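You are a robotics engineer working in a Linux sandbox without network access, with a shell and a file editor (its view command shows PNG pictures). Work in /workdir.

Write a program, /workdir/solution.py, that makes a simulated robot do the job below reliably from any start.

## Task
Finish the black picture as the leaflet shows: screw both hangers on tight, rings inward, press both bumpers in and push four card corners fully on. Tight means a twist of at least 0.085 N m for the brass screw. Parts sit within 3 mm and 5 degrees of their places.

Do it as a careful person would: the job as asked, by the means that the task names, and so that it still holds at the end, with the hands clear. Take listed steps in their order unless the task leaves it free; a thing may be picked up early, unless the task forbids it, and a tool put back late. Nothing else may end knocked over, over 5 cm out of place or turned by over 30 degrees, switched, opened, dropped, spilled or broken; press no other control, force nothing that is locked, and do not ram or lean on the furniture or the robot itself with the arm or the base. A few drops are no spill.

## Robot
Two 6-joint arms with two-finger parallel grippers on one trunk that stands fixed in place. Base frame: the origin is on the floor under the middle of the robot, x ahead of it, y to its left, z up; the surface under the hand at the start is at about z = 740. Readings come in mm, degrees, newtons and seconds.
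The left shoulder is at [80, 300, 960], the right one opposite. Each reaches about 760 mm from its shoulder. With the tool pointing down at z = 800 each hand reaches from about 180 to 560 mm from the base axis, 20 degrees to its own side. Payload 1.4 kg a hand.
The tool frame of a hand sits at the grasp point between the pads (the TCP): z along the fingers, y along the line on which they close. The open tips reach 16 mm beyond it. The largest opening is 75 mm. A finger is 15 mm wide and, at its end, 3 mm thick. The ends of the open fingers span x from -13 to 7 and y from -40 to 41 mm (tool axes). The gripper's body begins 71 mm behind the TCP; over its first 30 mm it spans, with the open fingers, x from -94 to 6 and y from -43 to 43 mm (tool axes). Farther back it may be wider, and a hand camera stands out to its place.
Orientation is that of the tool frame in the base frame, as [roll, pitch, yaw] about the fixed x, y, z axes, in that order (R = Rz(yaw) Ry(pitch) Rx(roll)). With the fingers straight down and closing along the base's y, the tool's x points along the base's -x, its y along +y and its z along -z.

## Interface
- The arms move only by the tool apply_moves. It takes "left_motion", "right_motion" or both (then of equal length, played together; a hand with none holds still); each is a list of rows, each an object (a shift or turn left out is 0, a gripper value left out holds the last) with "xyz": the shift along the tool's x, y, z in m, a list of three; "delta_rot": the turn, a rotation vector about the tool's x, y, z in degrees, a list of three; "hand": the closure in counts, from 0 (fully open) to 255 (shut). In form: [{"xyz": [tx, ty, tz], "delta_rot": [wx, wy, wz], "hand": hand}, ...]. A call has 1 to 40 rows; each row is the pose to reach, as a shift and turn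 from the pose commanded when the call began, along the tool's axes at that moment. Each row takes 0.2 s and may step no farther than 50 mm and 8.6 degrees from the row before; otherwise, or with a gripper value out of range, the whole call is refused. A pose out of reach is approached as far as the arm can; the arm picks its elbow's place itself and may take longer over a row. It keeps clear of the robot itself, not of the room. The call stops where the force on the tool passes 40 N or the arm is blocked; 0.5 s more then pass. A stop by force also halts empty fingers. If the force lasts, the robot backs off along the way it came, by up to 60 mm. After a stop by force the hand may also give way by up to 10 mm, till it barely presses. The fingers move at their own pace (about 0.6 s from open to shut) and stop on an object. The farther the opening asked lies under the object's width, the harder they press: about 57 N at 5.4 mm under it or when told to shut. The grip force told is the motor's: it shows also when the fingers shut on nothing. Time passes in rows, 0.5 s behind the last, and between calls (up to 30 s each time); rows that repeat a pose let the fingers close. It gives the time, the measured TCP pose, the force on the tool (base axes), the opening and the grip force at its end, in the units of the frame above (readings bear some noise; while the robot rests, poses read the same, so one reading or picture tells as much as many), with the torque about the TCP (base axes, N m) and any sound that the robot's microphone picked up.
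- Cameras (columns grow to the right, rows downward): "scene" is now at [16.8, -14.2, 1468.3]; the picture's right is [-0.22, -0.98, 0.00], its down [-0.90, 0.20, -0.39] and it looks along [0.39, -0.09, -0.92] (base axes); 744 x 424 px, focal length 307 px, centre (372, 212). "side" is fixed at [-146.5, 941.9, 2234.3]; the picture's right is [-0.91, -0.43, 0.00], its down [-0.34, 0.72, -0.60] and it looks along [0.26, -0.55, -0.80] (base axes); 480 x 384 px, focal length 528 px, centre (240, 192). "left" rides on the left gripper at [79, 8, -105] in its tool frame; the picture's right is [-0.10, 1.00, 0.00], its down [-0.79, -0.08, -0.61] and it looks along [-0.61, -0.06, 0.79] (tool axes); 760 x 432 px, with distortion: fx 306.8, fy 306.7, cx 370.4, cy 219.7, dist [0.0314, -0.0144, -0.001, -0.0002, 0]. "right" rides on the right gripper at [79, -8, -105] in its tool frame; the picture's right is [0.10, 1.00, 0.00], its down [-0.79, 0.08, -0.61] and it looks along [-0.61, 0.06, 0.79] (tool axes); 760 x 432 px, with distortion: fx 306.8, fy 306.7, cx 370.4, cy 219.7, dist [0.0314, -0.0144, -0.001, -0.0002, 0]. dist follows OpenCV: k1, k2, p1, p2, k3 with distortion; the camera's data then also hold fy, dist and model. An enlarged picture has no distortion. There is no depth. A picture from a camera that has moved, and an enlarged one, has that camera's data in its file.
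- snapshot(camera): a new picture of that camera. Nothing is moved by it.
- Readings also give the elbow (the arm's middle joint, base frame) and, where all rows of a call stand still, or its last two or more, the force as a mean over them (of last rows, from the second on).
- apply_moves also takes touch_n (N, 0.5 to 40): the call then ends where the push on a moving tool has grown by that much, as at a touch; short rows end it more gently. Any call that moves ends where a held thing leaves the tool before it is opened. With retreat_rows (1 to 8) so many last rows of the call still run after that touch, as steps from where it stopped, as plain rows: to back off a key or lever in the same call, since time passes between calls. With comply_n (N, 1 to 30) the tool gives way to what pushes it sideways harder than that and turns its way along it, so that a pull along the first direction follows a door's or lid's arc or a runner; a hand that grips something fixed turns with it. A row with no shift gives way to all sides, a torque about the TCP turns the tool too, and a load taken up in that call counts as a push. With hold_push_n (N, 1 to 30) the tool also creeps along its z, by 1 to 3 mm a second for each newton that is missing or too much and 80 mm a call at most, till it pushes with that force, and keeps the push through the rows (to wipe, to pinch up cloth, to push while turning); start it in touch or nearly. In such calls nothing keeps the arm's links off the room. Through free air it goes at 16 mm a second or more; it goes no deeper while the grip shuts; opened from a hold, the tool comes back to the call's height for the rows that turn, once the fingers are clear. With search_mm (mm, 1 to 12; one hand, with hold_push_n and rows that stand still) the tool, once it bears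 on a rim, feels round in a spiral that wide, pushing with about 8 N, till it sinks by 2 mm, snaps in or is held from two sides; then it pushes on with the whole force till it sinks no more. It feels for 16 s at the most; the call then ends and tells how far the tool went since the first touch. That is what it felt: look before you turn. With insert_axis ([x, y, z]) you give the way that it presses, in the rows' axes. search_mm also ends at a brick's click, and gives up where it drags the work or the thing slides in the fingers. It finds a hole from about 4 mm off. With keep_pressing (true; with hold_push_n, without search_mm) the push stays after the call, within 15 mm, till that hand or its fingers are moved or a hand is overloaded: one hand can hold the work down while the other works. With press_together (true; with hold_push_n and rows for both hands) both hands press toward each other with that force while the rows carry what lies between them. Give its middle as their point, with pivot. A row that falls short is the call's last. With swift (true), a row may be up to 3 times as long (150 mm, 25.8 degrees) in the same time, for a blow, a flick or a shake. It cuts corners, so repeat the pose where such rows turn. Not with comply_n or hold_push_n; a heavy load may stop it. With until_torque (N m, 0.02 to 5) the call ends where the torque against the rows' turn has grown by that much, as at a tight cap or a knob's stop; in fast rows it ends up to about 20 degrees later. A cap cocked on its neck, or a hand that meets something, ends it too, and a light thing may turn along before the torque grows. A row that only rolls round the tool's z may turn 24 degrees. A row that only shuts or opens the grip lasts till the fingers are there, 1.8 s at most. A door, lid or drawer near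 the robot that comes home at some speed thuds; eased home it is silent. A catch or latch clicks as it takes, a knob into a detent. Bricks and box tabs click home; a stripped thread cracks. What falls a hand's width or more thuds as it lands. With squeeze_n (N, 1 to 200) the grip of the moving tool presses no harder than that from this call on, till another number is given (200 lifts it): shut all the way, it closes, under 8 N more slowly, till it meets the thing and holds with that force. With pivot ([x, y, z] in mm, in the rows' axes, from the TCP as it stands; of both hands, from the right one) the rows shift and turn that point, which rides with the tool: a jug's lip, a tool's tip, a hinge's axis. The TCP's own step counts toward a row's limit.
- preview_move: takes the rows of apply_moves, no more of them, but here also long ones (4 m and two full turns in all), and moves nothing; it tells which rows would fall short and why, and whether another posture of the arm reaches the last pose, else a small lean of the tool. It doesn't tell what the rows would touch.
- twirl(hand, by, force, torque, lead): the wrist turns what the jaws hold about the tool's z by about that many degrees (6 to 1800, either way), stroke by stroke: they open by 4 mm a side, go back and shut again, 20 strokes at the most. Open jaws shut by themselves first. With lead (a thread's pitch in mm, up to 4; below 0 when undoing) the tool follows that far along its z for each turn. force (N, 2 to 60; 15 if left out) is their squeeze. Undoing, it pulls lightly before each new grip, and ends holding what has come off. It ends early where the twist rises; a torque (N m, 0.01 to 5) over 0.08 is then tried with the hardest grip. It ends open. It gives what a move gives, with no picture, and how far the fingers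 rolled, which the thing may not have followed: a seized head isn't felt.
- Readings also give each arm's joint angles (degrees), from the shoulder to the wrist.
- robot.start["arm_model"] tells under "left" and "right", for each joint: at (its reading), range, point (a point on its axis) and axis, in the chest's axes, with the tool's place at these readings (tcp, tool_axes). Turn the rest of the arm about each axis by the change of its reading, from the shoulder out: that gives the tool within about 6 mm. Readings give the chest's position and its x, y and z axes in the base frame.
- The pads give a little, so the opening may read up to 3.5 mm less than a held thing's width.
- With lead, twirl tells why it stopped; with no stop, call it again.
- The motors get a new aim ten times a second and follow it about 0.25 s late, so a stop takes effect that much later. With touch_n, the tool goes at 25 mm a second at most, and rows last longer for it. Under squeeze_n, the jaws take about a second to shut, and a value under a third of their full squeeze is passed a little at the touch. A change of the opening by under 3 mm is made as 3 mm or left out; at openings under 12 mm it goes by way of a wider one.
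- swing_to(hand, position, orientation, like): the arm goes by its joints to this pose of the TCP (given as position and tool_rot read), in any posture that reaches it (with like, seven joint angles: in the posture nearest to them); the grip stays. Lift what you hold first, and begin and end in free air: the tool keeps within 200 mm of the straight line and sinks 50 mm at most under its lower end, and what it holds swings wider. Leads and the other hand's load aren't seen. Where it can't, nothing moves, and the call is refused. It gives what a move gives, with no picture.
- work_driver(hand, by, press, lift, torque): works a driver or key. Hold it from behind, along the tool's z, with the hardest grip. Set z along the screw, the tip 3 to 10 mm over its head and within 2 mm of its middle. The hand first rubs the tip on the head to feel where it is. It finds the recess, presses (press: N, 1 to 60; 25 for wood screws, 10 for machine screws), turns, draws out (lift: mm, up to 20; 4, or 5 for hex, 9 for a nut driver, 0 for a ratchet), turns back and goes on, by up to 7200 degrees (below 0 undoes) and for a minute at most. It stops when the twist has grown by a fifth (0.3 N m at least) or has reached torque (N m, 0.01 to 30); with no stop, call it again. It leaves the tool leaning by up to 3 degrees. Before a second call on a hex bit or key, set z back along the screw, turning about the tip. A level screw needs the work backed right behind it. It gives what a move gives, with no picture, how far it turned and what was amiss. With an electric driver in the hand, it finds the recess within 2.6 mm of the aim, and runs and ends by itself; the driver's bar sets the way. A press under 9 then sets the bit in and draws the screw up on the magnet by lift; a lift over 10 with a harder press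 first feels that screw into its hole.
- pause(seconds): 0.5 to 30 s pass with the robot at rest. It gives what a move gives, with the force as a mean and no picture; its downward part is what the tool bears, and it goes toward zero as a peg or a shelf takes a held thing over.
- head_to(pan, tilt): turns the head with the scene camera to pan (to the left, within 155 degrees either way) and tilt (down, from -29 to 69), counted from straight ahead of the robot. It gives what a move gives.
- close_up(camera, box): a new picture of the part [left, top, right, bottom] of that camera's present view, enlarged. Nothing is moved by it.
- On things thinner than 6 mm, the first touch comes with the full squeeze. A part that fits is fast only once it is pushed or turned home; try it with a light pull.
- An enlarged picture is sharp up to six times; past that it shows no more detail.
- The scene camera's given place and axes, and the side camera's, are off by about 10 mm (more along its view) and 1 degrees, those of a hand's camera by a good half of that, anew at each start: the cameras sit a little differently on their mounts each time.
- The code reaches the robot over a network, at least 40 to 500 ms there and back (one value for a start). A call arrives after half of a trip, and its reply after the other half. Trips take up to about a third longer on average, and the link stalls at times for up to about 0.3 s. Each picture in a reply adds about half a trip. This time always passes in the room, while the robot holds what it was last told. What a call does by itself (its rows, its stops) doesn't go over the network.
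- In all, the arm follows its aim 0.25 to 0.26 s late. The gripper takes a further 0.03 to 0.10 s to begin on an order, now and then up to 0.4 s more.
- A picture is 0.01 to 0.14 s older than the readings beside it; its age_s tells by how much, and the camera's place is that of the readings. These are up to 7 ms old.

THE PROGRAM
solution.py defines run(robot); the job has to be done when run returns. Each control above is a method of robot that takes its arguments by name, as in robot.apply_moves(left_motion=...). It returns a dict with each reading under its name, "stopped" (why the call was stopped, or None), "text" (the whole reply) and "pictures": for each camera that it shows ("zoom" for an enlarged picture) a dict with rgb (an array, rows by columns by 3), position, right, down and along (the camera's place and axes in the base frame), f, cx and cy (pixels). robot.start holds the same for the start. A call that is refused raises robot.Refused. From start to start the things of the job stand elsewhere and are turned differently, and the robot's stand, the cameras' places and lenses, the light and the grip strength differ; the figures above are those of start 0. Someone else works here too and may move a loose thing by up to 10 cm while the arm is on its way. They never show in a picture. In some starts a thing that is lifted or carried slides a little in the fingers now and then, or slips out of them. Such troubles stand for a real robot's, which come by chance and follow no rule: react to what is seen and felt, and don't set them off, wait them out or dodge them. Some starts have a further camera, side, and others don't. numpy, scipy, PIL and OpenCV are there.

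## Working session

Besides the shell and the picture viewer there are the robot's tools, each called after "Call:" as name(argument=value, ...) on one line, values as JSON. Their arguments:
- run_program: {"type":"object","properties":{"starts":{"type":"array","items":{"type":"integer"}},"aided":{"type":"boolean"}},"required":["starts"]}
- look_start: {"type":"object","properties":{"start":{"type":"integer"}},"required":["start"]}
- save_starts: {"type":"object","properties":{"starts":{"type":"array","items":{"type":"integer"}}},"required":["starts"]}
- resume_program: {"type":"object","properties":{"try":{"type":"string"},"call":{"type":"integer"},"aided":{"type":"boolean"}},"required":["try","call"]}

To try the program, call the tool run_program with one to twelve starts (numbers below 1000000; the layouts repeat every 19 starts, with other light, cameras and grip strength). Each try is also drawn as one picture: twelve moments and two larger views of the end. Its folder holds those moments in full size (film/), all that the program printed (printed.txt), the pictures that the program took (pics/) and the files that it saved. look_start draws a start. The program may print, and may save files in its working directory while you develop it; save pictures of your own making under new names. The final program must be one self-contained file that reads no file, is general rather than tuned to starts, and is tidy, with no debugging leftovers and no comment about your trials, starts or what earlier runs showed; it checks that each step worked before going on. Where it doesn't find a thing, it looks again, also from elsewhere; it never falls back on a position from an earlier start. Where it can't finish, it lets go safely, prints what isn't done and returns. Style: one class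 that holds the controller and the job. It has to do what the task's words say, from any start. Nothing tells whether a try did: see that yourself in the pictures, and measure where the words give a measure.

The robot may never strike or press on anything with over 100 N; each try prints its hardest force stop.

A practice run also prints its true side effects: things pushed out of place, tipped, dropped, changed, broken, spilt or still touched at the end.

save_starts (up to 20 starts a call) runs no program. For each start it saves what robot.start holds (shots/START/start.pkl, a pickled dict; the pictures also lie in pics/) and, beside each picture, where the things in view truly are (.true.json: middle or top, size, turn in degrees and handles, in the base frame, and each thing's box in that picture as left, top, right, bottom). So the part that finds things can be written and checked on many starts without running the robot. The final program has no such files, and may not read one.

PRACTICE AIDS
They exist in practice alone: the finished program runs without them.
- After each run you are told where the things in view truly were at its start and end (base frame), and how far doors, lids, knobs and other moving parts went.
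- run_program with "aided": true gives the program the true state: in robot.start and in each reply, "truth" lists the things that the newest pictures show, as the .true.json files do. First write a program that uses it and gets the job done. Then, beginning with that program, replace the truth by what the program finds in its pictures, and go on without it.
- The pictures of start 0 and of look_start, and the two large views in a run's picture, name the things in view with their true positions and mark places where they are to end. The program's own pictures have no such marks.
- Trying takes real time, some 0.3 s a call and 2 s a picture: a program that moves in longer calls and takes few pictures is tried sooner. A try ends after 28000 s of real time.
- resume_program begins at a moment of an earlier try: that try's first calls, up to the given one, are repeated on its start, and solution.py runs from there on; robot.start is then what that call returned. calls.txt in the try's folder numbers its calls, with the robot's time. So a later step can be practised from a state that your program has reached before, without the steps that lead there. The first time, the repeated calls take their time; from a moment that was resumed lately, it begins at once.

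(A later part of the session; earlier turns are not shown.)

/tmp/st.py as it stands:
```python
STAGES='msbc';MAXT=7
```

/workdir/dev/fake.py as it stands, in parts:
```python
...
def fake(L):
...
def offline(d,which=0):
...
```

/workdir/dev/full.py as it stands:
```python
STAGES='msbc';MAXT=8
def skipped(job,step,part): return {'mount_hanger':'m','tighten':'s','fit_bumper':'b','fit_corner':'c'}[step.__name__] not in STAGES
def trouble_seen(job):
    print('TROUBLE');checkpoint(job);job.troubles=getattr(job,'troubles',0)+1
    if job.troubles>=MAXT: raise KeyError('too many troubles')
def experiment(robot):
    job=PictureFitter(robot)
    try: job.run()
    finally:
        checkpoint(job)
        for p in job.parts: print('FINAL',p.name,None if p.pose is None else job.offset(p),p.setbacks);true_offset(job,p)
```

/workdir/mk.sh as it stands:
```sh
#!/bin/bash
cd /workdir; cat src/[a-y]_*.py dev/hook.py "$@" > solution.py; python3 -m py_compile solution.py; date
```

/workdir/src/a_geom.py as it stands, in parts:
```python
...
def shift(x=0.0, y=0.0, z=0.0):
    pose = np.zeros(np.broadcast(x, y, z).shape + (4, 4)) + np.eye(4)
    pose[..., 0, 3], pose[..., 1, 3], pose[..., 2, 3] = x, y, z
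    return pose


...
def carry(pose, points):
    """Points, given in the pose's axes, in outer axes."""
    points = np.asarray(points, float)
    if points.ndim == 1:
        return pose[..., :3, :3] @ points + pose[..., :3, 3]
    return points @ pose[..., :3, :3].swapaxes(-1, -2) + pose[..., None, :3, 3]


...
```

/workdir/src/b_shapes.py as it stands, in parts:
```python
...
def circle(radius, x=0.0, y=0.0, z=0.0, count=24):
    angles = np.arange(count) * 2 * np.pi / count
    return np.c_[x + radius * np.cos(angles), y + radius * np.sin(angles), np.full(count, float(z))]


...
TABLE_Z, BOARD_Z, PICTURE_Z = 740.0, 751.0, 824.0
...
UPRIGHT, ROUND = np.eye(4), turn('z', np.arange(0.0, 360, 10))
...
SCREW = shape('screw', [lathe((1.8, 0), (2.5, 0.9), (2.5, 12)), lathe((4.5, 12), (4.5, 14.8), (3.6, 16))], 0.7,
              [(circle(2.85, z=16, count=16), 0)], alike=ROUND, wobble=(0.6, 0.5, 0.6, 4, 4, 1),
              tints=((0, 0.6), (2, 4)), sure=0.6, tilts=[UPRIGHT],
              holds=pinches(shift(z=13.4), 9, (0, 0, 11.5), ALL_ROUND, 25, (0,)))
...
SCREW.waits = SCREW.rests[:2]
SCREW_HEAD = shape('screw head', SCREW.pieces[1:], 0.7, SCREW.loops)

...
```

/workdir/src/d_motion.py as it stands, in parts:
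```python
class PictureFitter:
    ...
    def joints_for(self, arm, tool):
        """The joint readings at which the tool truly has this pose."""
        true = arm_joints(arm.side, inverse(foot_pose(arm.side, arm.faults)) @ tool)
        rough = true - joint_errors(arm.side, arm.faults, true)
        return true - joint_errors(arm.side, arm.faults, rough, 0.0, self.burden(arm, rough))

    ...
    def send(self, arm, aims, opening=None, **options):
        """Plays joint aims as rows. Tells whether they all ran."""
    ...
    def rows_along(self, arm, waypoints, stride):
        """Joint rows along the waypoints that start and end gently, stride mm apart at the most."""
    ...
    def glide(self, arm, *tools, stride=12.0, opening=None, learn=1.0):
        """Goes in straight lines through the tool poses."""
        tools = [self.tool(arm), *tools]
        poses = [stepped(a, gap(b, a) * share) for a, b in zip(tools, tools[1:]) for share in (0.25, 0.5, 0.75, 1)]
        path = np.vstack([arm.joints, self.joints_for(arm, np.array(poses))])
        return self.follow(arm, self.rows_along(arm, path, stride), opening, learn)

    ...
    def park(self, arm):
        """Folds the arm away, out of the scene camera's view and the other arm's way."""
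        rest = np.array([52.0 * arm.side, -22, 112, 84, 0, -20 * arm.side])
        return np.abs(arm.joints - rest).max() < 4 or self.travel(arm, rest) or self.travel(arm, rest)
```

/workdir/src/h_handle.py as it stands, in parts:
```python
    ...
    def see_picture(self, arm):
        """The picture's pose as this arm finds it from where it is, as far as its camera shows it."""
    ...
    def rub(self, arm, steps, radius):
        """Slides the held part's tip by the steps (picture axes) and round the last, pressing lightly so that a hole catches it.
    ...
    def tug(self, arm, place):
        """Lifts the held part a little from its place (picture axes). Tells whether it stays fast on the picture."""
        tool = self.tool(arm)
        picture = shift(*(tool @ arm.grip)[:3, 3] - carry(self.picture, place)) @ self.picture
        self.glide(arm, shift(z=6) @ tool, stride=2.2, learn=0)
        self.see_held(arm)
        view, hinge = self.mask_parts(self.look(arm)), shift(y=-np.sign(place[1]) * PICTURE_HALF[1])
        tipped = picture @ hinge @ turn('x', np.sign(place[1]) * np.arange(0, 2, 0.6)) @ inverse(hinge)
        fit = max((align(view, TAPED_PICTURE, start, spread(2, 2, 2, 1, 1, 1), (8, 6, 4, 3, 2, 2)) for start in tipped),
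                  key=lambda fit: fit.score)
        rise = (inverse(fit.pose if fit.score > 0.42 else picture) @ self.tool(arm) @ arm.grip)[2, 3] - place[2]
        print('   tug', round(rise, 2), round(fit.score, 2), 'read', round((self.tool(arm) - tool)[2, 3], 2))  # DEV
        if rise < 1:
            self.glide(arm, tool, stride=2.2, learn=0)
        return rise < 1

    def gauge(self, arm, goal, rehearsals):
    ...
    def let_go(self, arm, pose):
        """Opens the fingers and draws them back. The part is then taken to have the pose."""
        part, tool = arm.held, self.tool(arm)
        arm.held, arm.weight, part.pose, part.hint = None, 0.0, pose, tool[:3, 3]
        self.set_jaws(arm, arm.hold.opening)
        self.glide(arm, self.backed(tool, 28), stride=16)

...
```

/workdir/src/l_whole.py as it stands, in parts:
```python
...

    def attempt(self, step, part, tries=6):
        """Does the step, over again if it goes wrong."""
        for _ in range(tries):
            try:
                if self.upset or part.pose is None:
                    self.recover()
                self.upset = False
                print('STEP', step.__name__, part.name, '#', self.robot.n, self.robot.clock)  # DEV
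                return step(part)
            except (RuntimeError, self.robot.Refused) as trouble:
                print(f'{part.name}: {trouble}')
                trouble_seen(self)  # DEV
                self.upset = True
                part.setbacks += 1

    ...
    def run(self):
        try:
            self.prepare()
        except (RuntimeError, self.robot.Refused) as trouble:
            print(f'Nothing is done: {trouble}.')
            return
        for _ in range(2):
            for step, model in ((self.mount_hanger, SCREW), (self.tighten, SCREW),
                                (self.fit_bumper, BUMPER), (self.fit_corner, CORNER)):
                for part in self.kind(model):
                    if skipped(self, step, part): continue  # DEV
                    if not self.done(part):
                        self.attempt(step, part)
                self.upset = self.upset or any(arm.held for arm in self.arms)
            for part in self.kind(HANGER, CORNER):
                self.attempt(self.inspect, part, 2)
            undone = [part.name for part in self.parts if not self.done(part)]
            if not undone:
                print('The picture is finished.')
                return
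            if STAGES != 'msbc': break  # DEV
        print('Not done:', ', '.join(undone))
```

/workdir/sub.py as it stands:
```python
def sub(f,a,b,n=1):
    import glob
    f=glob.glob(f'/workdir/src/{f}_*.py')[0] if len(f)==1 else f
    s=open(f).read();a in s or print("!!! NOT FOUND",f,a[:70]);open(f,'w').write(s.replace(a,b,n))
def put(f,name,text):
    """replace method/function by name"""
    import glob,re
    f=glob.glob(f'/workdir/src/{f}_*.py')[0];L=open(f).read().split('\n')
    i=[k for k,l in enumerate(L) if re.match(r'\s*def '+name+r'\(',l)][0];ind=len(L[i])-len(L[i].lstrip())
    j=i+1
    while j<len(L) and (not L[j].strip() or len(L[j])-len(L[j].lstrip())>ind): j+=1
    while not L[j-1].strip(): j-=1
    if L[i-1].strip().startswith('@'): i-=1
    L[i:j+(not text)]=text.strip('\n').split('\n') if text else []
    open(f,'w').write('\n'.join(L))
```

View /tmp/m.png

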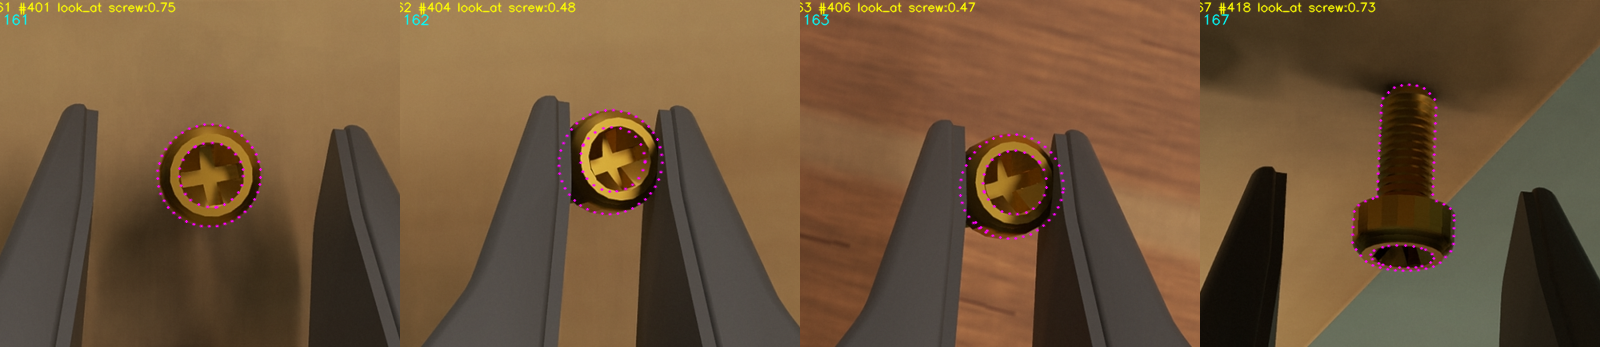

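```bash
cd /workdir && cat src/j_driver.py; head -c 1200 dev/t37.py
```

```text
    # ------------------------------------------------------------ the driver

    def driver_hold(self):
        """The arm, hold and tool pose with which the driver gets from its block to both screws."""
        driver, choices = self.driver, []
        heads = np.array([self.picture @ shift(*hole, z) for hole in SCREW_HOLES for z in (0, 15)])
        for arm in self.arms:
            at_work = self.hold_ease(arm, driver, heads, DRIVER.holds, ROUND)[0].min(0)
            for hold, ease in zip(DRIVER.holds, at_work):
                for tool in driver.pose @ DRIVER.alike @ inverse(hold.grip) if ease > 0 else ():
                    way = np.array([tool, tool @ shift(z=-55), shift(z=85) @ tool])
                    at_block = self.ease(arm, way, FULL_OPENING, ('driver',)).min()
                    choices.append((min(ease, at_block) + 0.1 * (ease + at_block), arm, hold, tool))
        self.require(choices and max(choice[0] for choice in choices) > 0, 'no hold gets the driver to the screws')
        return max(choices, key=lambda choice: choice[0])

    def take_driver(self):
        """Draws the driver out of its block. Gives the arm that holds it."""
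        if self.driver.pose is None and not self.find_driver(self.look()):
            self.driver.pose = None
            self.require(False, 'the driver is not found')
        driver = self.driver
        _, arm, hold, tool = self.driver_hold()
        self.approach(arm, tool @ shift(z=np.array([-90.0, -75, -60, -52])), FULL_OPENING)
        doubt, seen = spread(6, 6, 3, 1, 1, 5), driver.pose
        for distance in (45, 0):
            view = self.look(arm)
            fit = align(view, DRIVER, seen, spread(5, 5, 3, 0.7, 0.7, 4), (10, 6, 3, 2))
            print('   driver', gap(fit.pose, seen), round(fit.score, 2), 'v', view.index, hold.pitch)  # DEV
            if fit.score < 0.5:
                self.lose(driver)
            seen, doubt = merge(seen, doubt, fit, view.pose[:3, 3])
            tool = self.tool_for(DRIVER, seen, hold.grip, tool)
            self.glide(arm, tool @ shift(z=-distance))
        self.settle(arm, tool, (0, 0, 0), 0.8, (1, 1, 1))
        self.set_jaws(arm, 0)
        self.send(arm, np.array([arm.aim] * 2))
        arm.held, arm.hold, arm.grip = driver, hold, inverse(self.tool(arm)) @ seen
        self.require(self.holding(arm), 'the fingers missed the driver')
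        arm.weight = 3.0
        del self.boxes['driver']
        for height in (10, 40, 85):
            self.push(arm, shift(z=height) @ tool, arm.grip[:3, 3], (0, 0, 0))
        return arm

    def stow_driver(self, arm):
        """Puts the driver back into the hole in its block."""
        home = self.driver.pose
        self.approach(arm, shift(z=np.array([102.0, 94, 86])) @ home @ inverse(arm.grip))
        self.find_tip(arm, BLOCK_HOLE, home)
        tip = arm.grip[:3, 3]
        for tool in shift(*np.vstack([np.zeros(3), circle(6, count=6)]).T) @ home @ inverse(arm.grip):
            self.glide(arm, shift(z=76) @ tool, shift(z=71) @ tool)
            self.settle(arm, shift(z=70) @ tool, tip, 1.2)
            self.glide(arm, shift(z=52) @ tool, stride=4, learn=0)
            where(self, arm, tool, tip, 'stow')  # DEV
            if carry(self.tool(arm), tip)[2] < home[2, 3] + 58:
                break
        else:
            self.glide(arm, shift(z=80) @ tool)
            self.require(False, "the hole in the driver's block is not found")
        self.glide(arm, shift(z=25) @ tool, shift(z=-1) @ tool, stride=10, learn=0)
        where(self, arm, tool, tip, 'stow')  # DEV
        arm.held, arm.weight = None, 0.0
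        self.push(arm, self.tool(arm), tip, (0, 0, 0))
        self.set_jaws(arm, FULL_OPENING)
        self.glide(arm, self.tool(arm) @ shift(z=-55), stride=16)
        self.set_box('driver', home, *DRIVER.room)

    def find_tip(self, arm, model, pose):
        """Corrects the driver's grip by where two cameras see its tip, against the round thing that it hangs over.

        Gives the cameras that stay on watch.
        """
        point, high = carry(pose, model.loops[0][0].mean(0)), self.tool(arm)
        doubt, sights, lookouts = spread(6, 6, 4), [], {}
        for looker in [None] + [self.other(arm)] * 3:
            if looker and not (len(sights) < 2 and self.glide(arm, high) and self.watch(looker, high @ arm.grip, point, sights)):
                break
            lookout = Record(looker=looker, model=model, pose=pose, point=point, tool=self.tool(arm),
                             view=self.look_at(looker, point + (0, 0, 16), 32))
            self.glide(arm, shift(z=0.6 * (point - (high @ arm.grip)[:3, 3])[2]) @ high)
            before, doubt = doubt, self.check_tip(arm, [lookout], doubt, 14, 1)
            if doubt is not before:
                sights.append(unit(point - lookout.view.pose[:3, 3]))
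                lookouts[looker is None] = lookout
        return list(lookouts.values())

    def check_tip(self, arm, lookouts, doubt, reach=4, lengthwise=10):
        """Turns the driver's grip till the tip is where the lookouts see it. Gives the doubt left about its place."""
        for lookout in lookouts:
            model, point, tool = lookout.model, lookout.point, self.tool(arm)
            view = self.look_at(lookout.looker, point + (0, 0, 16), 32)
            fit = self.refit(view, model, lookout.pose, 10, spread(3, 3, 3, 0.7, 0.7, 1))
            bits = shift(*carry(fit.pose @ inverse(lookout.pose), point) - point) @ np.array([lookout.tool, tool]) @ arm.grip
            area, error = find_moved([lookout.view, view], [[carry(bit, piece) for piece in BIT.pieces] for bit in bits],
                                     [carry(fit.pose, piece) for piece in model.pieces], carry(bits[1], (0, 0, 12)), reach)
            sight = unit(point - view.pose[:3, 3])
            level = unit(np.cross(sight, (0, 0, 1)))
            across = np.array([level / 0.25, np.cross(sight, level) / lengthwise])
            print('   tip', across @ error * (0.25, lengthwise), 'sight', sight, round(area), round(float(fit.score), 2), 'v', view.index)  # DEV
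            VIEWS[view.index]['fits'].append(('bit', inverse(view.pose) @ shift(*error) @ bits[1], area))  # DEV
            if area > 25 and fit.score * fit.seen > 0.42:
                doubt = inverse(inverse(doubt) + across.T @ across)
                step, lever = doubt @ across.T @ across @ error, tool[:3, :3] @ arm.grip[:3, 3]
                arm.grip = inverse(tool) @ stepped(tool @ arm.grip, np.r_[step, np.degrees(np.cross(lever, step)) / (lever @ lever)])
        return doubt

    def watch(self, arm, bit, point, sights):
        """Takes the hand's camera to where it sees the point under the bit, across the earlier lines of sight."""
        self.set_box('bit', bit, (-30, -30, 0), (30, 30, 230))
        joints, cameras = self.viewpoints(arm, point, (230.0, 280.0, 330.0, 400.0), 22, ('bit',))
        lines = np.linspace(point, cameras[:, :3, 3], 12, axis=1)
        centres, radii = self.spheres(self.other(arm), self.other(arm).joints)
        clear = (norm(lines[:, :, None] - centres) - radii).min((1, 2), initial=99) > 12
        ways = point - cameras[:, :3, 3]
        merit = (-norm(ways) / 500 - self.effort(arm, joints) / 400 + 0.3 * self.random.random(len(ways))
                 - 2 * ((unit(ways) @ np.reshape(sights or [(0, 0, 1)], (-1, 3)).T)**2).max(1))
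        arrived = any(self.travel(arm, goal, FULL_OPENING) for goal in joints[clear][np.argsort(-merit[clear])[:3]])
        del self.boxes['bit']
        return arrived

    def set_bit(self, arm, screw):
        """Sets the bit into the screw's recess under a light push."""
        screw.pose = self.picture @ shift(*screw.seat[:2, 3], (inverse(self.picture) @ screw.pose)[2, 3])
        hold = Record(grip=arm.grip, opening=arm.opening, worth=1)
        bit = self.hold_ease(arm, self.driver, [screw.pose @ shift(z=16)], [hold], ROUND)[1][0, 0] @ arm.grip
        for _ in range(2):
            self.approach(arm, shift(z=np.array([40.0, 32, 24])) @ bit @ inverse(arm.grip))
            lookouts, trim = self.find_tip(arm, SCREW_HEAD, screw.pose), np.zeros(2)
            self.require(lookouts, 'the screw and the bit are not seen')
            for rehearsals in [(1, 1 / 2), (1 / 2,), (1 / 2,)]:
                for height, learn in [(5, learn) for learn in rehearsals] + [(-5.5, 0)]:
                    self.swoop(arm, shift(*trim) @ bit @ inverse(arm.grip), arm.grip[:3, 3], height, learn)
                    if learn < 1:
                        self.check_tip(arm, lookouts, spread(0.7, 0.7, 0.2))
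                    miss = (self.tool(arm) @ arm.grip - bit)[:3, 3]
                    print('   over' if learn else 'set', miss, 'trim', trim, '#', self.robot.n); learn < 1 and truth(self, 'shaft')  # DEV
                if norm(miss[:2]) < 1.5:
                    return
                trim = np.clip(trim - 0.4 * miss[:2], -2, 2)
        self.require(False, 'the bit does not find the recess')

    def drive(self, arm, screw):
        """Presses the driver into the screw, which starts it, till its clutch clicks."""
        self.set_bit(arm, screw)
        self.park(self.other(arm))
        tool, tip, force, sunk = self.tool(arm), arm.grip[:3, 3], 5, np.zeros(3)
        for _ in range(30):
            self.push(arm, shift(z=sunk[2] - 1) @ tool, tip, (0, 0, -force), hold=6)
            before, sunk = sunk, carry(self.tool(arm), tip) - carry(tool, tip)
            screw.tight = 'click' in self.reply['text']
            if _ < 2 or screw.tight or _ % 6 == 5: where(self, arm, tool, tip, force); truth(self, 'shaft', *['brass'] * screw.tight)  # DEV
            if screw.tight or not self.holding(arm) or norm(sunk[:2]) > 6 or sunk[2] < -SCREW_TRAVEL - 6:
                break
            force = min(force + 2 * (force < 10 or before[2] - sunk[2] < 0.5), 17)
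        screw.pose = self.picture @ screw.seat @ shift(z=-SCREW_TRAVEL) if screw.tight else screw.pose
        self.require(self.holding(arm), 'the driver has left the hand')
        self.withdraw(arm, shift(*sunk * (0.5, 0.5, 1)) @ tool)
        truth(self, 'brass', 'hanger')  # DEV
        self.require(screw.tight, 'the driver did not click')

    def withdraw(self, arm, tool):
        """Takes the twist off the bit and lifts it out of the screw, seeing to it that the picture stays down."""
        tip = arm.grip[:3, 3]
        for untwist in (2, 5, 0, 8, -3, 12):
            slack = stepped(tool @ shift(*tip), (0, 0, 0, 0, 0, untwist)) @ shift(*-tip)
            self.push(arm, slack, tip, (0, 0, -0.5), hold=2)
            where(self, arm, tool, tip, f'untwist {untwist}'); truth(self, 'shaft')  # DEV
            for height in (12, 19, 26):
                self.push(arm, shift(z=height) @ slack, tip, (0, 0, 0), 4)
                where(self, arm, tool, tip, f'up {height}'); truth(self, 'shaft')  # DEV
                if not self.track_picture(5):
                    break
            else:
                return
        self.require(False, 'the bit sticks in the screw')

exec(open('/workdir/dev/fake.py').read())
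for d in sys.argv[1:]:
    job,G=offline('032_start'+d);T=[t for t in pickle.load(open(f'/workdir/runs/032_start{d}/truth.pkl','rb')) if t['name'] in KINDS];gauge=job.picture@inverse(shift(*FRAMES[int(d)%19],824))
    job.let_downs=[];job.parts=[Record(name=m.name,model=m,pose=None,hint=np.zeros(3)) for m in [HANGER,SCREW,BUMPER,CORNER,CORNER]*2];F=[];t=time.time()
    so=sys.stdout;sys.stdout=open('/dev/null','w')
    for i in (3,4,5,6,7,9):
        v=G(i);v.index=i;F+=job.spot(v,[CORNER] if i==9 else [m for m in (SCREW,BUMPER,HANGER) if any(p.model is m and p.pose is None for p in job.parts)]);job.claim(F,0)
    job.claim(F,.15);sys.stdout=so;s=f'{d} {time.time()-t:.0f}s'
    for p in job.parts:
        if p.pose is None: s+=f' {p.name}:MISSING';continue
        mid=carry(p.pose,p.model.middle if p.model is not CORNER else (0,0,3.5));n=min([t for t in T if KINDS[t['name']] is p.model],key=lambda t:norm(carry(gauge,t['centre'])-mid))
        s+=f" {p.name[0]}:{[f.score for f in F if f.pose is p.pose][0]:.2f},e{norm(carry(gauge,n['centre'])-mid):.0f}"+(f",t{np.degrees(np.arccos(p.pose[2,2])):.0f}/{n['tilt']:.0f}" if p.model is not CORNER el
```

```bash
cd /workdir && D=$(ls -d runs/032_start* | sed 's/.*start//' | head -6 | tr '\n' ' '); python3 dev/t37.py $D | sed 's/ c:[^ ]*//g; s/ b:[^ ]*//g; s/ h:[^ ]*//g'; python3 - <<'E'
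exec(open('/workdir/sub.py').read())
sub('b',"[(circle(2.85, z=16, count=16), 0)], alike=ROUND","[(circle(radius, z=16, count=16), 0) for radius in (2.85, 3.6)], alike=ROUND")
sub('b',"0.7, SCREW.loops)","0.7, SCREW.loops[:1])")
sub('l','''    def attempt(self''','''    def give_up(self, arm):
        """Lowers what the hand holds till it bears on something, and lets it go."""
        tool = self.tool(arm)
        drop = carry(tool @ arm.grip, arm.held.model.few)[:, 2].min() - TABLE_Z
        way = self.joints_for(arm, shift(z=np.linspace(0, -drop, 9)) @ tool)
        self.send(arm, self.rows_along(arm, way, 5), touch_n=3)
        self.let_go(arm, None)

    def attempt(self''')
sub('l','''        print('Not done:', ', '.join(undone))''','''        for arm in self.arms:
            if arm.held:
                self.give_up(arm)
            self.park(arm)
        print('Not done:', ', '.join(undone))''')
sub('l','''            if not undone:
''','''            undone += [f'putting back the {arm.held.name}' for arm in self.arms if arm.held]
            if not undone:
''')
E
python3 dev/t37.py $D | sed 's/ c:[^ ]*//g; s/ b:[^ ]*//g; s/ h:[^ ]*//g'
cat > dev/t57.py <<'E'
exec(open('/workdir/dev/fake.py').read())
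job,get=offline('041_start8',-1);v=get(226);job.look=lambda a:v;job.parts=[];t=time.time();job.see_picture(job.arms[0]);print(time.time()-t)
a=job.arms[0];a.grip=SCREW.holds[36].grip;a.held=Record(model=SCREW);job.locate=lambda a:np.zeros((2,3));job.take_in=lambda r:None;job.reply=dict(stopped=None,text='');a.aim=a.joints
job.robot.apply_moves=lambda **k:print(len(k['right_motion']))
job.rub(a,np.array([[1.,0],[2,1]]),0);job.rub(a,np.array([[1.,0]]),2.5);job.send(a,np.array([a.aim+9]));job.see_held=lambda a:0;job.tug(a,np.array([35,85,0.]))
E
python3 dev/t57.py; echo "STAGES='msbc';MAXT=9" > /tmp/st.py; ./mk.sh dev/full.py /tmp/st.py
```

```text
20 26s s:0.71,e14,t0/0 s:0.78,e1,t1/0
22 15s s:0.75,e1,t0/0 s:0.59,e1,t13/12 corner:MISSING
25 71s s:0.66,e1,t1/0 hanger:MISSING s:0.56,e1,t0/0 bumper:MISSING
26 31s s:0.66,e2,t0/0 s:0.72,e2,t1/0
28 23s s:0.80,e1,t0/0 s:0.77,e2,t0/0
34 25s s:0.74,e1,t0/0 s:0.73,e1,t1/0
20 26s s:0.68,e14,t1/0 s:0.77,e1,t1/0
22 16s s:0.76,e1,t0/0 s:0.60,e1,t13/12 corner:MISSING
25 70s s:0.66,e1,t1/0 hanger:MISSING s:0.59,e1,t0/0 bumper:MISSING
26 31s s:0.66,e2,t0/0 s:0.70,e2,t0/0
28 23s s:0.77,e2,t0/0 s:0.74,e2,t0/0
34 24s s:0.76,e1,t1/0 s:0.75,e1,t0/0
   picture [ 0.84  3.81  0.63  0.24 -0.14 -0.17] 0.45 0.15 v 1226
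0.1869182586669922
6
22
5
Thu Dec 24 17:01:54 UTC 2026Traceback (most recent call last):
  File "/workdir/dev/t57.py", line 5, in <module>
    job.rub(a,np.array([[1.,0],[2,1]]),0);job.rub(a,np.array([[1.,0]]),2.5);job.send(a,np.array([a.aim+9]));job.see_held=lambda a:0;job.tug(a,np.array([35,85,0.]))
                                                                            ~~~~~~~~^^^^^^^^^^^^^^^^^^^^^^^
  File "<string>", line 2298, in send
ValueError: call stack is not deep enough
```

```bash
cd /workdir && sed -i 's/job.send(a,np.array(\[a.aim+9\]))/_send(job,a,np.array([a.aim+9]))/' dev/t57.py && python3 dev/t57.py; echo "STAGES='msbc';MAXT=9" > /tmp/st.py; ./mk.sh dev/full.py /tmp/st.py
```

```text
   picture [ 0.84  3.81  0.63  0.24 -0.14 -0.17] 0.45 0.15 v 1226
0.16574478149414062
6
22
5
13
   tug -0.03 0.22 read -0.03
5
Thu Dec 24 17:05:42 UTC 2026
```

```bash
cd /workdir && python3 - <<'E'
exec(open('/workdir/sub.py').read())
sub('h','''        if rise < 1:
            self.glide(arm, tool, stride=2.2, learn=0)
        return rise < 1
''','''        fast = rise < (1 if fit.score > 0.42 else 3)
        if fast:
            self.glide(arm, tool, stride=2.2, learn=0)
        return fast
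''')
E
./mk.sh dev/full.py /tmp/st.py
```

```text
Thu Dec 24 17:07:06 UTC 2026
```

Call:
run_program(starts=[59,58,42,48], aided=true)

```text
start 59: the program ran to its end; ended at 509 s after 341 calls; force stops 0; side effects: hang right is still touched; picture: runs/042_start59/film.png
truly, at the start (base frame, mm): corner protector middle [499.0, 293.0, 754.0], turned -179.0 degrees; corner protector middle [500.0, 193.0, 754.0], turned -179.0 degrees; corner protector middle [616.0, 194.0, 754.0], turned -179.0 degrees; corner protector middle [615.0, 294.0, 754.0], turned -179.0 degrees; strap hanger middle [380.0, -379.0, 751.0], turned 19.0 degrees; strap hanger middle [447.0, -436.0, 762.0], turned -5.0 degrees; wall bumper middle [555.0, -379.0, 759.0], turned 170.0 degrees; brass screw middle [436.0, -372.0, 759.0], turned -175.0 degrees; electric cross screwdriver middle [615.0, -417.0, 910.0], turned -91.0 degrees; corner board middle [557.0, 243.0, 745.0], turned -89.0 degrees; way bar (green end pushed in: it drives in; red: o middle [610.0, -417.0, 859.0], slid to 5.0 (shut -5.0, open 5.0); hanger board middle [531.0, -387.0, 748.0], turned -91.0 degrees
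truly, at the end (base frame, mm): corner protector middle [499.0, 293.0, 754.0], turned -179.0 degrees; corner protector middle [500.0, 193.0, 754.0], turned -179.0 degrees; corner protector middle [616.0, 194.0, 754.0], turned -179.0 degrees; corner protector middle [615.0, 294.0, 754.0], turned -179.0 degrees; strap hanger middle [380.0, -379.0, 751.0], turned 19.0 degrees; strap hanger middle [545.0, 8.0, 835.0], turned -93.0 degrees; brass screw middle [545.0, 17.0, 821.0], turned -43.0 degrees; wall bumper middle [555.0, -379.0, 759.0], turned 170.0 degrees; brass screw middle [436.0, -372.0, 759.0], turned -175.0 degrees; wall bumper middle [465.0, -298.0, 759.0], turned 70.0 degrees; hanger board middle [531.0, -387.0, 748.0], turned -91.0 degrees; tool block middle [611.0, -418.0, 786.0], turned -91.0 degrees; electric cross screwdriver shaft middle [610.0, -418.0, 806.0], turned to -2240.0 degrees (shut 0.0, open 360.0); way bar (green end pushed in: it drives in; red: o middle [605.0, -419.0, 859.0], slid to 5.0 (shut -5.0, open 5.0); electric cross screwdriver middle [610.0, -420.0, 910.0], turned -91.0 degrees; picture cradle middle [510.0, -67.0, 777.0], turned -90.0 degrees
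truly, parts that move: way bar (green end pushed in: it drives in; red: o slides from -5 (shut) to 5 (open) mm: 5 at the start, 5 to 5 on the way, 5 at the end; electric cross screwdriver shaft turns from 0 (shut) to 360 (open) degrees: -0 at the start, -2240 to -0 on the way, -2240 at the end
EXC

start 58: the program ran to its end; ended at 1372 s after 804 calls; force stops 0; side effects: none; picture: runs/042_start58/film.png
truly, at the start (base frame, mm): corner protector middle [418.0, 298.0, 754.0], turned 178.0 degrees; corner protector middle [415.0, 198.0, 754.0], turned 178.0 degrees; corner protector middle [531.0, 194.0, 754.0], turned 178.0 degrees; corner protector middle [534.0, 294.0, 754.0], turned 178.0 degrees; strap hanger middle [349.0, -331.0, 751.0], turned -7.0 degrees; strap hanger middle [432.0, -417.0, 762.0], turned -158.0 degrees; brass screw middle [555.0, -303.0, 759.0], turned 163.0 degrees; wall bumper middle [483.0, -404.0, 759.0], turned 84.0 degrees; corner board middle [475.0, 246.0, 745.0], turned -92.0 degrees; electric cross screwdriver middle [572.0, -413.0, 910.0], turned -96.0 degrees; way bar (green end pushed in: it drives in; red: o middle [567.0, -413.0, 859.0], slid to 5.0 (shut -5.0, open 5.0); hanger board middle [491.0, -375.0, 748.0], turned -96.0 degrees; electric cross screwdriver shaft middle [572.0, -414.0, 806.0], turned to -0.0 degrees (shut 0.0, open 360.0); tool block middle [572.0, -414.0, 786.0], turned -96.0 degrees
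truly, at the end (base frame, mm): corner protector middle [587.0, -143.0, 813.0], turned 90.0 degrees; corner protector middle [385.0, -144.0, 813.0], turned 2.0 degrees; corner protector middle [385.0, 9.0, 813.0], turned 0.0 degrees; corner protector middle [587.0, 10.0, 813.0], turned -178.0 degrees; strap hanger middle [521.0, -143.0, 835.0], turned 93.0 degrees; strap hanger middle [521.0, 9.0, 835.0], turned -91.0 degrees; brass screw middle [521.0, -152.0, 821.0], turned 179.0 degrees; wall bumper middle [376.0, -37.0, 826.0], turned 174.0 degrees; wall bumper middle [376.0, -97.0, 826.0], turned 152.0 degrees; electric cross screwdriver middle [570.0, -415.0, 910.0], turned -96.0 degrees; hanger board middle [491.0, -375.0, 748.0], turned -96.0 degrees
truly, parts that move: way bar (green end pushed in: it drives in; red: o slides from -5 (shut) to 5 (open) mm: 5 at the start, 5 to 5 on the way, 5 at the end; electric cross screwdriver shaft turns from 0 (shut) to 360 (open) degrees: -0 at the start, -4529.5 to -0 on the way, -4529.1 at the end

start 42: the program ran to its end; ended at 1213 s after 693 calls; force stops 0; side effects: none; picture: runs/042_start42/film.png
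truly, at the start (base frame, mm): corner protector middle [422.0, 248.0, 754.0], turned -179.0 degrees; corner protector middle [423.0, 148.0, 754.0], turned -179.0 degrees; corner protector middle [539.0, 150.0, 754.0], turned -179.0 degrees; corner protector middle [538.0, 250.0, 754.0], turned -179.0 degrees; strap hanger middle [439.0, -393.0, 762.0], turned -105.0 degrees; strap hanger middle [380.0, -404.0, 762.0], turned 88.0 degrees; brass screw middle [550.0, -339.0, 759.0], turned 167.0 degrees; wall bumper middle [355.0, -473.0, 748.0], turned 150.0 degrees; brass screw middle [524.0, -490.0, 759.0], turned 22.0 degrees; wall bumper middle [410.0, -551.0, 748.0], turned 135.0 degrees; black picture frame middle [500.0, -116.0, 813.0], turned -90.0 degrees; corner board middle [480.0, 199.0, 745.0], turned -89.0 degrees; picture cradle middle [500.0, -116.0, 777.0], turned -90.0 degrees; electric cross screwdriver middle [580.0, -460.0, 910.0], turned -90.0 degrees; hanger board middle [495.0, -431.0, 748.0], turned -90.0 degrees; tool block middle [580.0, -461.0, 786.0], turned -90.0 degrees
truly, at the end (base frame, mm): corner protector middle [422.0, 248.0, 754.0], turned -179.0 degrees; corner protector middle [423.0, 148.0, 754.0], turned -179.0 degrees; corner protector middle [567.0, -19.0, 763.0], turned -161.0 degrees; corner protector middle [594.0, -43.0, 813.0], turned 179.0 degrees; strap hanger middle [525.0, -193.0, 835.0], turned 88.0 degrees; strap hanger middle [528.0, -42.0, 835.0], turned -92.0 degrees; brass screw middle [529.0, -33.0, 821.0], turned -169.0 degrees; wall bumper middle [381.0, -145.0, 826.0], turned 164.0 degrees; brass screw middle [525.0, -203.0, 821.0], turned 3.0 degrees; wall bumper middle [382.0, -85.0, 826.0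], turned -137.0 degrees; black picture frame middle [492.0, -117.0, 813.0], turned -91.0 degrees; picture cradle middle [492.0, -117.0, 777.0], turned -90.0 degrees; corner board middle [480.0, 199.0, 745.0], turned -89.0 degrees; hanger board middle [495.0, -431.0, 748.0], turned -90.0 degrees; hanger leaflet middle [850.0, -151.0, 873.0], turned -83.0 degrees
truly, parts that move: way bar (green end pushed in: it drives in; red: o slides from -5 (shut) to 5 (open) mm: 5 at the start, 5 to 5 on the way, 5 at the end; electric cross screwdriver shaft turns from 0 (shut) to 360 (open) degrees: -0 at the start, -4513.4 to 0.5 on the way, -4513.4 at the end
EXC

start 48: the program ran to its end; ended at 1094 s after 730 calls; force stops 0; side effects: none; picture: runs/042_start48/film.png
truly, at the start (base frame, mm): corner protector middle [353.0, 353.0, 754.0], turned 175.0 degrees; corner protector middle [344.0, 253.0, 754.0], turned 175.0 degrees; corner protector middle [459.0, 243.0, 754.0], turned 175.0 degrees; corner protector middle [468.0, 342.0, 754.0], turned 175.0 degrees; strap hanger middle [348.0, -303.0, 762.0], turned -173.0 degrees; strap hanger middle [249.0, -355.0, 751.0], turned -128.0 degrees; brass screw middle [520.0, -266.0, 759.0], turned -152.0 degrees; wall bumper middle [295.0, -361.0, 759.0], turned 157.0 degrees; brass screw middle [346.0, -351.0, 759.0], turned 68.0 degrees; wall bumper middle [311.0, -461.0, 748.0], turned -78.0 degrees; black picture frame middle [400.0, -16.0, 813.0], turned -90.0 degrees; picture cradle middle [400.0, -16.0, 777.0], turned -90.0 degrees; electric cross screwdriver middle [486.0, -368.0, 910.0], turned -94.0 degrees; way bar (green end pushed in: it drives in; red: o middle [481.0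, -368.0, 859.0], slid to 5.0 (shut -5.0, open 5.0); hanger board middle [404.0, -333.0, 748.0], turned -94.0 degrees; electric cross screwdriver shaft middle [486.0, -369.0, 806.0], turned to -0.0 degrees (shut 0.0, open 360.0)
truly, at the end (base frame, mm): corner protector middle [499.0, -94.0, 813.0], turned 179.0 degrees; corner protector middle [301.0, 62.0, 813.0], turned -1.0 degrees; corner protector middle [298.0, -90.0, 813.0], turned 89.0 degrees; corner protector middle [502.0, 58.0, 813.0], turned 179.0 degrees; strap hanger middle [437.0, 59.0, 835.0], turned -88.0 degrees; strap hanger middle [434.0, -92.0, 835.0], turned 88.0 degrees; wall bumper middle [289.0, -44.0, 826.0], turned -114.0 degrees; brass screw middle [433.0, -102.0, 821.0], turned 100.0 degrees; wall bumper middle [291.0, 16.0, 826.0], turned 177.0 degrees; electric cross screwdriver middle [485.0, -372.0, 910.0], turned -93.0 degrees; way bar (green end pushed in: it drives in; red: o middle [481.0, -371.0, 859.0], slid to 5.0 (shut -5.0, open 5.0); hanger board middle [404.0, -333.0, 748.0], turned -94.0 degrees; corner board middle [406.0, 298.0, 745.0], turned -95.0 degrees; electric cross screwdriver shaft middle [486.0, -370.0, 806.0], turned to -4527.4 degrees (shut 0.0, open 360.0); tool block middle [486.0, -369.0, 786.0], turned -94.0 degrees
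truly, parts that move: way bar (green end pushed in: it drives in; red: o slides from -5 (shut) to 5 (open) mm: 5 at the start, 5 to 5 on the way, 5 at the end; electric cross screwdriver shaft turns from 0 (shut) to 360 (open) degrees: -0 at the start, -4527.4 to -0 on the way, -4527.4 at the end
```

```bash
cd /workdir; for s in 59 58 42 48; do echo "== $s"; grep -nE "^STEP|^[a-z ]+: |Error|finished|^wall" runs/042_start$s/out.txt | cut -c1-100 | awk '{printf "%s | ", $0} END {print ""}' | sed 's/STEP //g; s/# [0-9]* //g'; done; grep -hE "tried|rubbed|tug" runs/042_start{59,58,42,48}/out.txt | sed 's/yaw.*//; s/  */ /g' | cut -c1-110
```

```text
== 59
23:draw_picture cradle 81.0 | 31:mount_hanger left screw 124.0 | 94:mount_hanger right screw 256.7 | 99:right screw: the fingers do not get to the hanger | 105:mount_hanger right screw 274.0 | 110:right screw: the fingers do not get to the hanger | 116:mount_hanger right screw 289.0 | 121:right screw: the fingers do not get to the hanger | 127:mount_hanger right screw 305.0 | 132:right screw: the fingers do not get to the hanger | 138:mount_hanger right screw 322.1 | 143:right screw: the fingers do not get to the hanger | 149:mount_hanger right screw 338.2 | 154:right screw: the fingers do not get to the hanger | 160:tighten left screw 354.1 | 202:tighten right screw 440.6 | 203:right screw: the screw is not in its hole | 211:tighten right screw 481.3 | 216:right screw: the fingers do not get to the hanger | 222:tighten right screw 496.3 | 227:right screw: the fingers do not get to the hanger | 269:    raise RuntimeError(trouble) | 270:RuntimeError: the fingers do not get to the hanger | 276:    try: experiment(spy) | 279:    try: job.run() | 288:    if job.troubles>=MAXT: raise KeyError('too many troubles') | 290:KeyError: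 'too many troubles' | 291:wall 761.9938621520996 cpu 51.48283785 views 127 | 
== 58
30:draw_picture cradle 106.3 | 36:mount_hanger left screw 141.1 | 92:mount_hanger right screw 232.7 | 178:tighten left screw 357.0 | 218:tighten right screw 454.9 | 261:fit_bumper left bumper 557.1 | 292:fit_bumper right bumper 629.4 | 331:fit_corner upper left corner 747.8 | 364:fit_corner upper right corner 868.4 | 411:upper right corner: the corner does not go home | 415:fit_corner upper right corner 1027.0 | 444:fit_corner lower left corner 1122.3 | 470:fit_corner lower right corner 1215.3 | 510:inspect left hanger 1369.3 | 512:inspect right hanger 1369.3 | 514:inspect upper left corner 1369.3 | 516:inspect upper right corner 1369.3 | 518:inspect lower left corner 1369.3 | 520:inspect lower right corner 1369.3 | 522:The picture is finished. | 544:wall 2370.6638395786285 cpu 94.771103223 views 302 | 
== 42
30:draw_picture cradle 92.0 | 36:mount_hanger left screw 120.5 | 94:mount_hanger right screw 227.0 | 151:tighten left screw 322.8 | 191:tighten right screw 413.2 | 233:fit_bumper left bumper 499.7 | 239:left bumper: the bumper is not where it was | 245:fit_bumper left bumper 513.0 | 281:fit_bumper right bumper 622.8 | 303:fit_corner upper left corner 670.8 | 325:upper left corner: the corner is not where it was | 349:fit_corner upper left corner 747.5 | 368:upper left corner: the corner does not go on | 378:fit_corner upper left corner 876.6 | 390:upper left corner: the corner does not go on | 400:fit_corner upper left corner 936.3 | 412:upper left corner: the corner does not go on | 421:fit_corner upper left corner 993.4 | 437:upper left corner: the fingers do not get to the corner | 448:fit_corner upper left corner 1052.0 | 454:upper left corner: the fingers missed the corner | 470:fit_corner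 upper right corner 1116.8 | 478:upper right corner: the fingers missed the corner | 493:fit_corner upper right corner 1167.9 | 499:upper right corner: the fingers missed the corner | 538:    raise RuntimeError(trouble) | 539:RuntimeError: the fingers missed the corner | 545:    try: experiment(spy) | 548:    try: job.run() | 557:    if job.troubles>=MAXT: raise KeyError('too many troubles') | 559:KeyError: 'too many troubles' | 560:wall 2110.0768048763275 cpu 207.255435655 views 281 | 
== 48
28:draw_picture cradle 96.0 | 29:mount_hanger left screw 96.0 | 88:mount_hanger right screw 184.7 | 149:tighten left screw 285.0 | 193:tighten right screw 366.8 | 236:fit_bumper left bumper 461.3 | 272:fit_bumper right bumper 566.6 | 294:fit_corner upper left corner 608.1 | 320:fit_corner upper right corner 692.9 | 370:upper right corner: the corner does not come to lie as needed | 376:fit_corner upper right corner 877.3 | 395:fit_corner lower left corner 931.1 | 421:fit_corner lower right corner 1008.4 | 447:inspect left hanger 1091.9 | 449:inspect right hanger 1091.9 | 451:inspect upper left corner 1091.9 | 453:inspect upper right corner 1091.9 | 455:inspect lower left corner 1091.9 | 457:inspect lower right corner 1091.9 | 459:The picture is finished. | 481:wall 1845.4277112483978 cpu 90.769406218 views 264 | 
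 tried [-0.12 -0.2 0.02] aim [ 0.04 -0.18] trim [0. 0.] TRUE [0. 0. 0.] 
 tried [-0.3 -0.34 0.05] aim [-0.25 0.1 ] trim [0. 0.] TRUE [0. 0. 0.] 
 tried [ 1.37 -0.01 2.29] aim [-0.45 0.35] trim [0. 0.] TRUE [1. 0. 2.] 
 rubbed [-0.12 -0.1 -0.01] 0 TRUE [-1. 0. 0.] 
 tried [2.25 0.11 0.25] [2.38 0.06 0. ] TRUE [2.46 0.13 6.2 ] 
 rubbed [ 2.32 0.14 -0.02] 0 TRUE [2.46 0.13 6.2 ] 
 rubbed [1.49 0.8 0.01] 2 TRUE [1.44 1.11 6.2 ] 
 rubbed [ 0.05 -0.24 -2.31] 3.5 TRUE [-0.54 0.08 3.2 ] 
 tried [ 0.14 -0.3 -1.28] [-0.41 -0.35 -0.28] TRUE [-0.49 0.07 5.2 ] 
 rubbed [-0.12 -0.56 -1.15] 0 TRUE [-0.48 -0.93 4.2 ] 
 tried [-0.05 -0.07 0. ] aim [-0.29 0.19] trim [0. 0.] TRUE [0. 0. 0.] 
 tried [0.08 0.77 1. ] aim [0.13 0.1 ] trim [0. 0.] TRUE [0. 1. 1.] 
 rubbed [0.14 0.36 0.08] 0 TRUE [0. 0. 0.] 
 tried [ 0.06 -0.06 -2.85] [-0.45 -0.41 -1.85] TRUE [-0.54 0.08 3.2 ] 
 tried [-0.13 -0.46 -5.03] [-0.69 -0.72 -4.03] TRUE [-0.49 0.07 1.2 ] 
 tried [-0.38 -0.21 1.07] aim [0.11 0.01] trim [0. 0.] TRUE [0. 0. 1.] 
 rubbed [-0.05 -0.13 -0.05] 0 TRUE [0. 0. 0.] 
 tried [-0.22 0.04 1.9 ] aim [0.09 0.06] trim [0. 0.] TRUE [-1. 0. 2.] 
 rubbed [-0.13 -0.13 0.17] 0 TRUE [0. 0. 0.] 
 tried [ 0.06 0.95 -2.55] [-2.08 -3.41 -1.55] TRUE [-0.56 1.08 4.2 ] 
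 tried [-0.07 -0.14 -4.68] [-0.4 -0.68 -3.68] TRUE [-0.49 0.07 2.2 ] 
```

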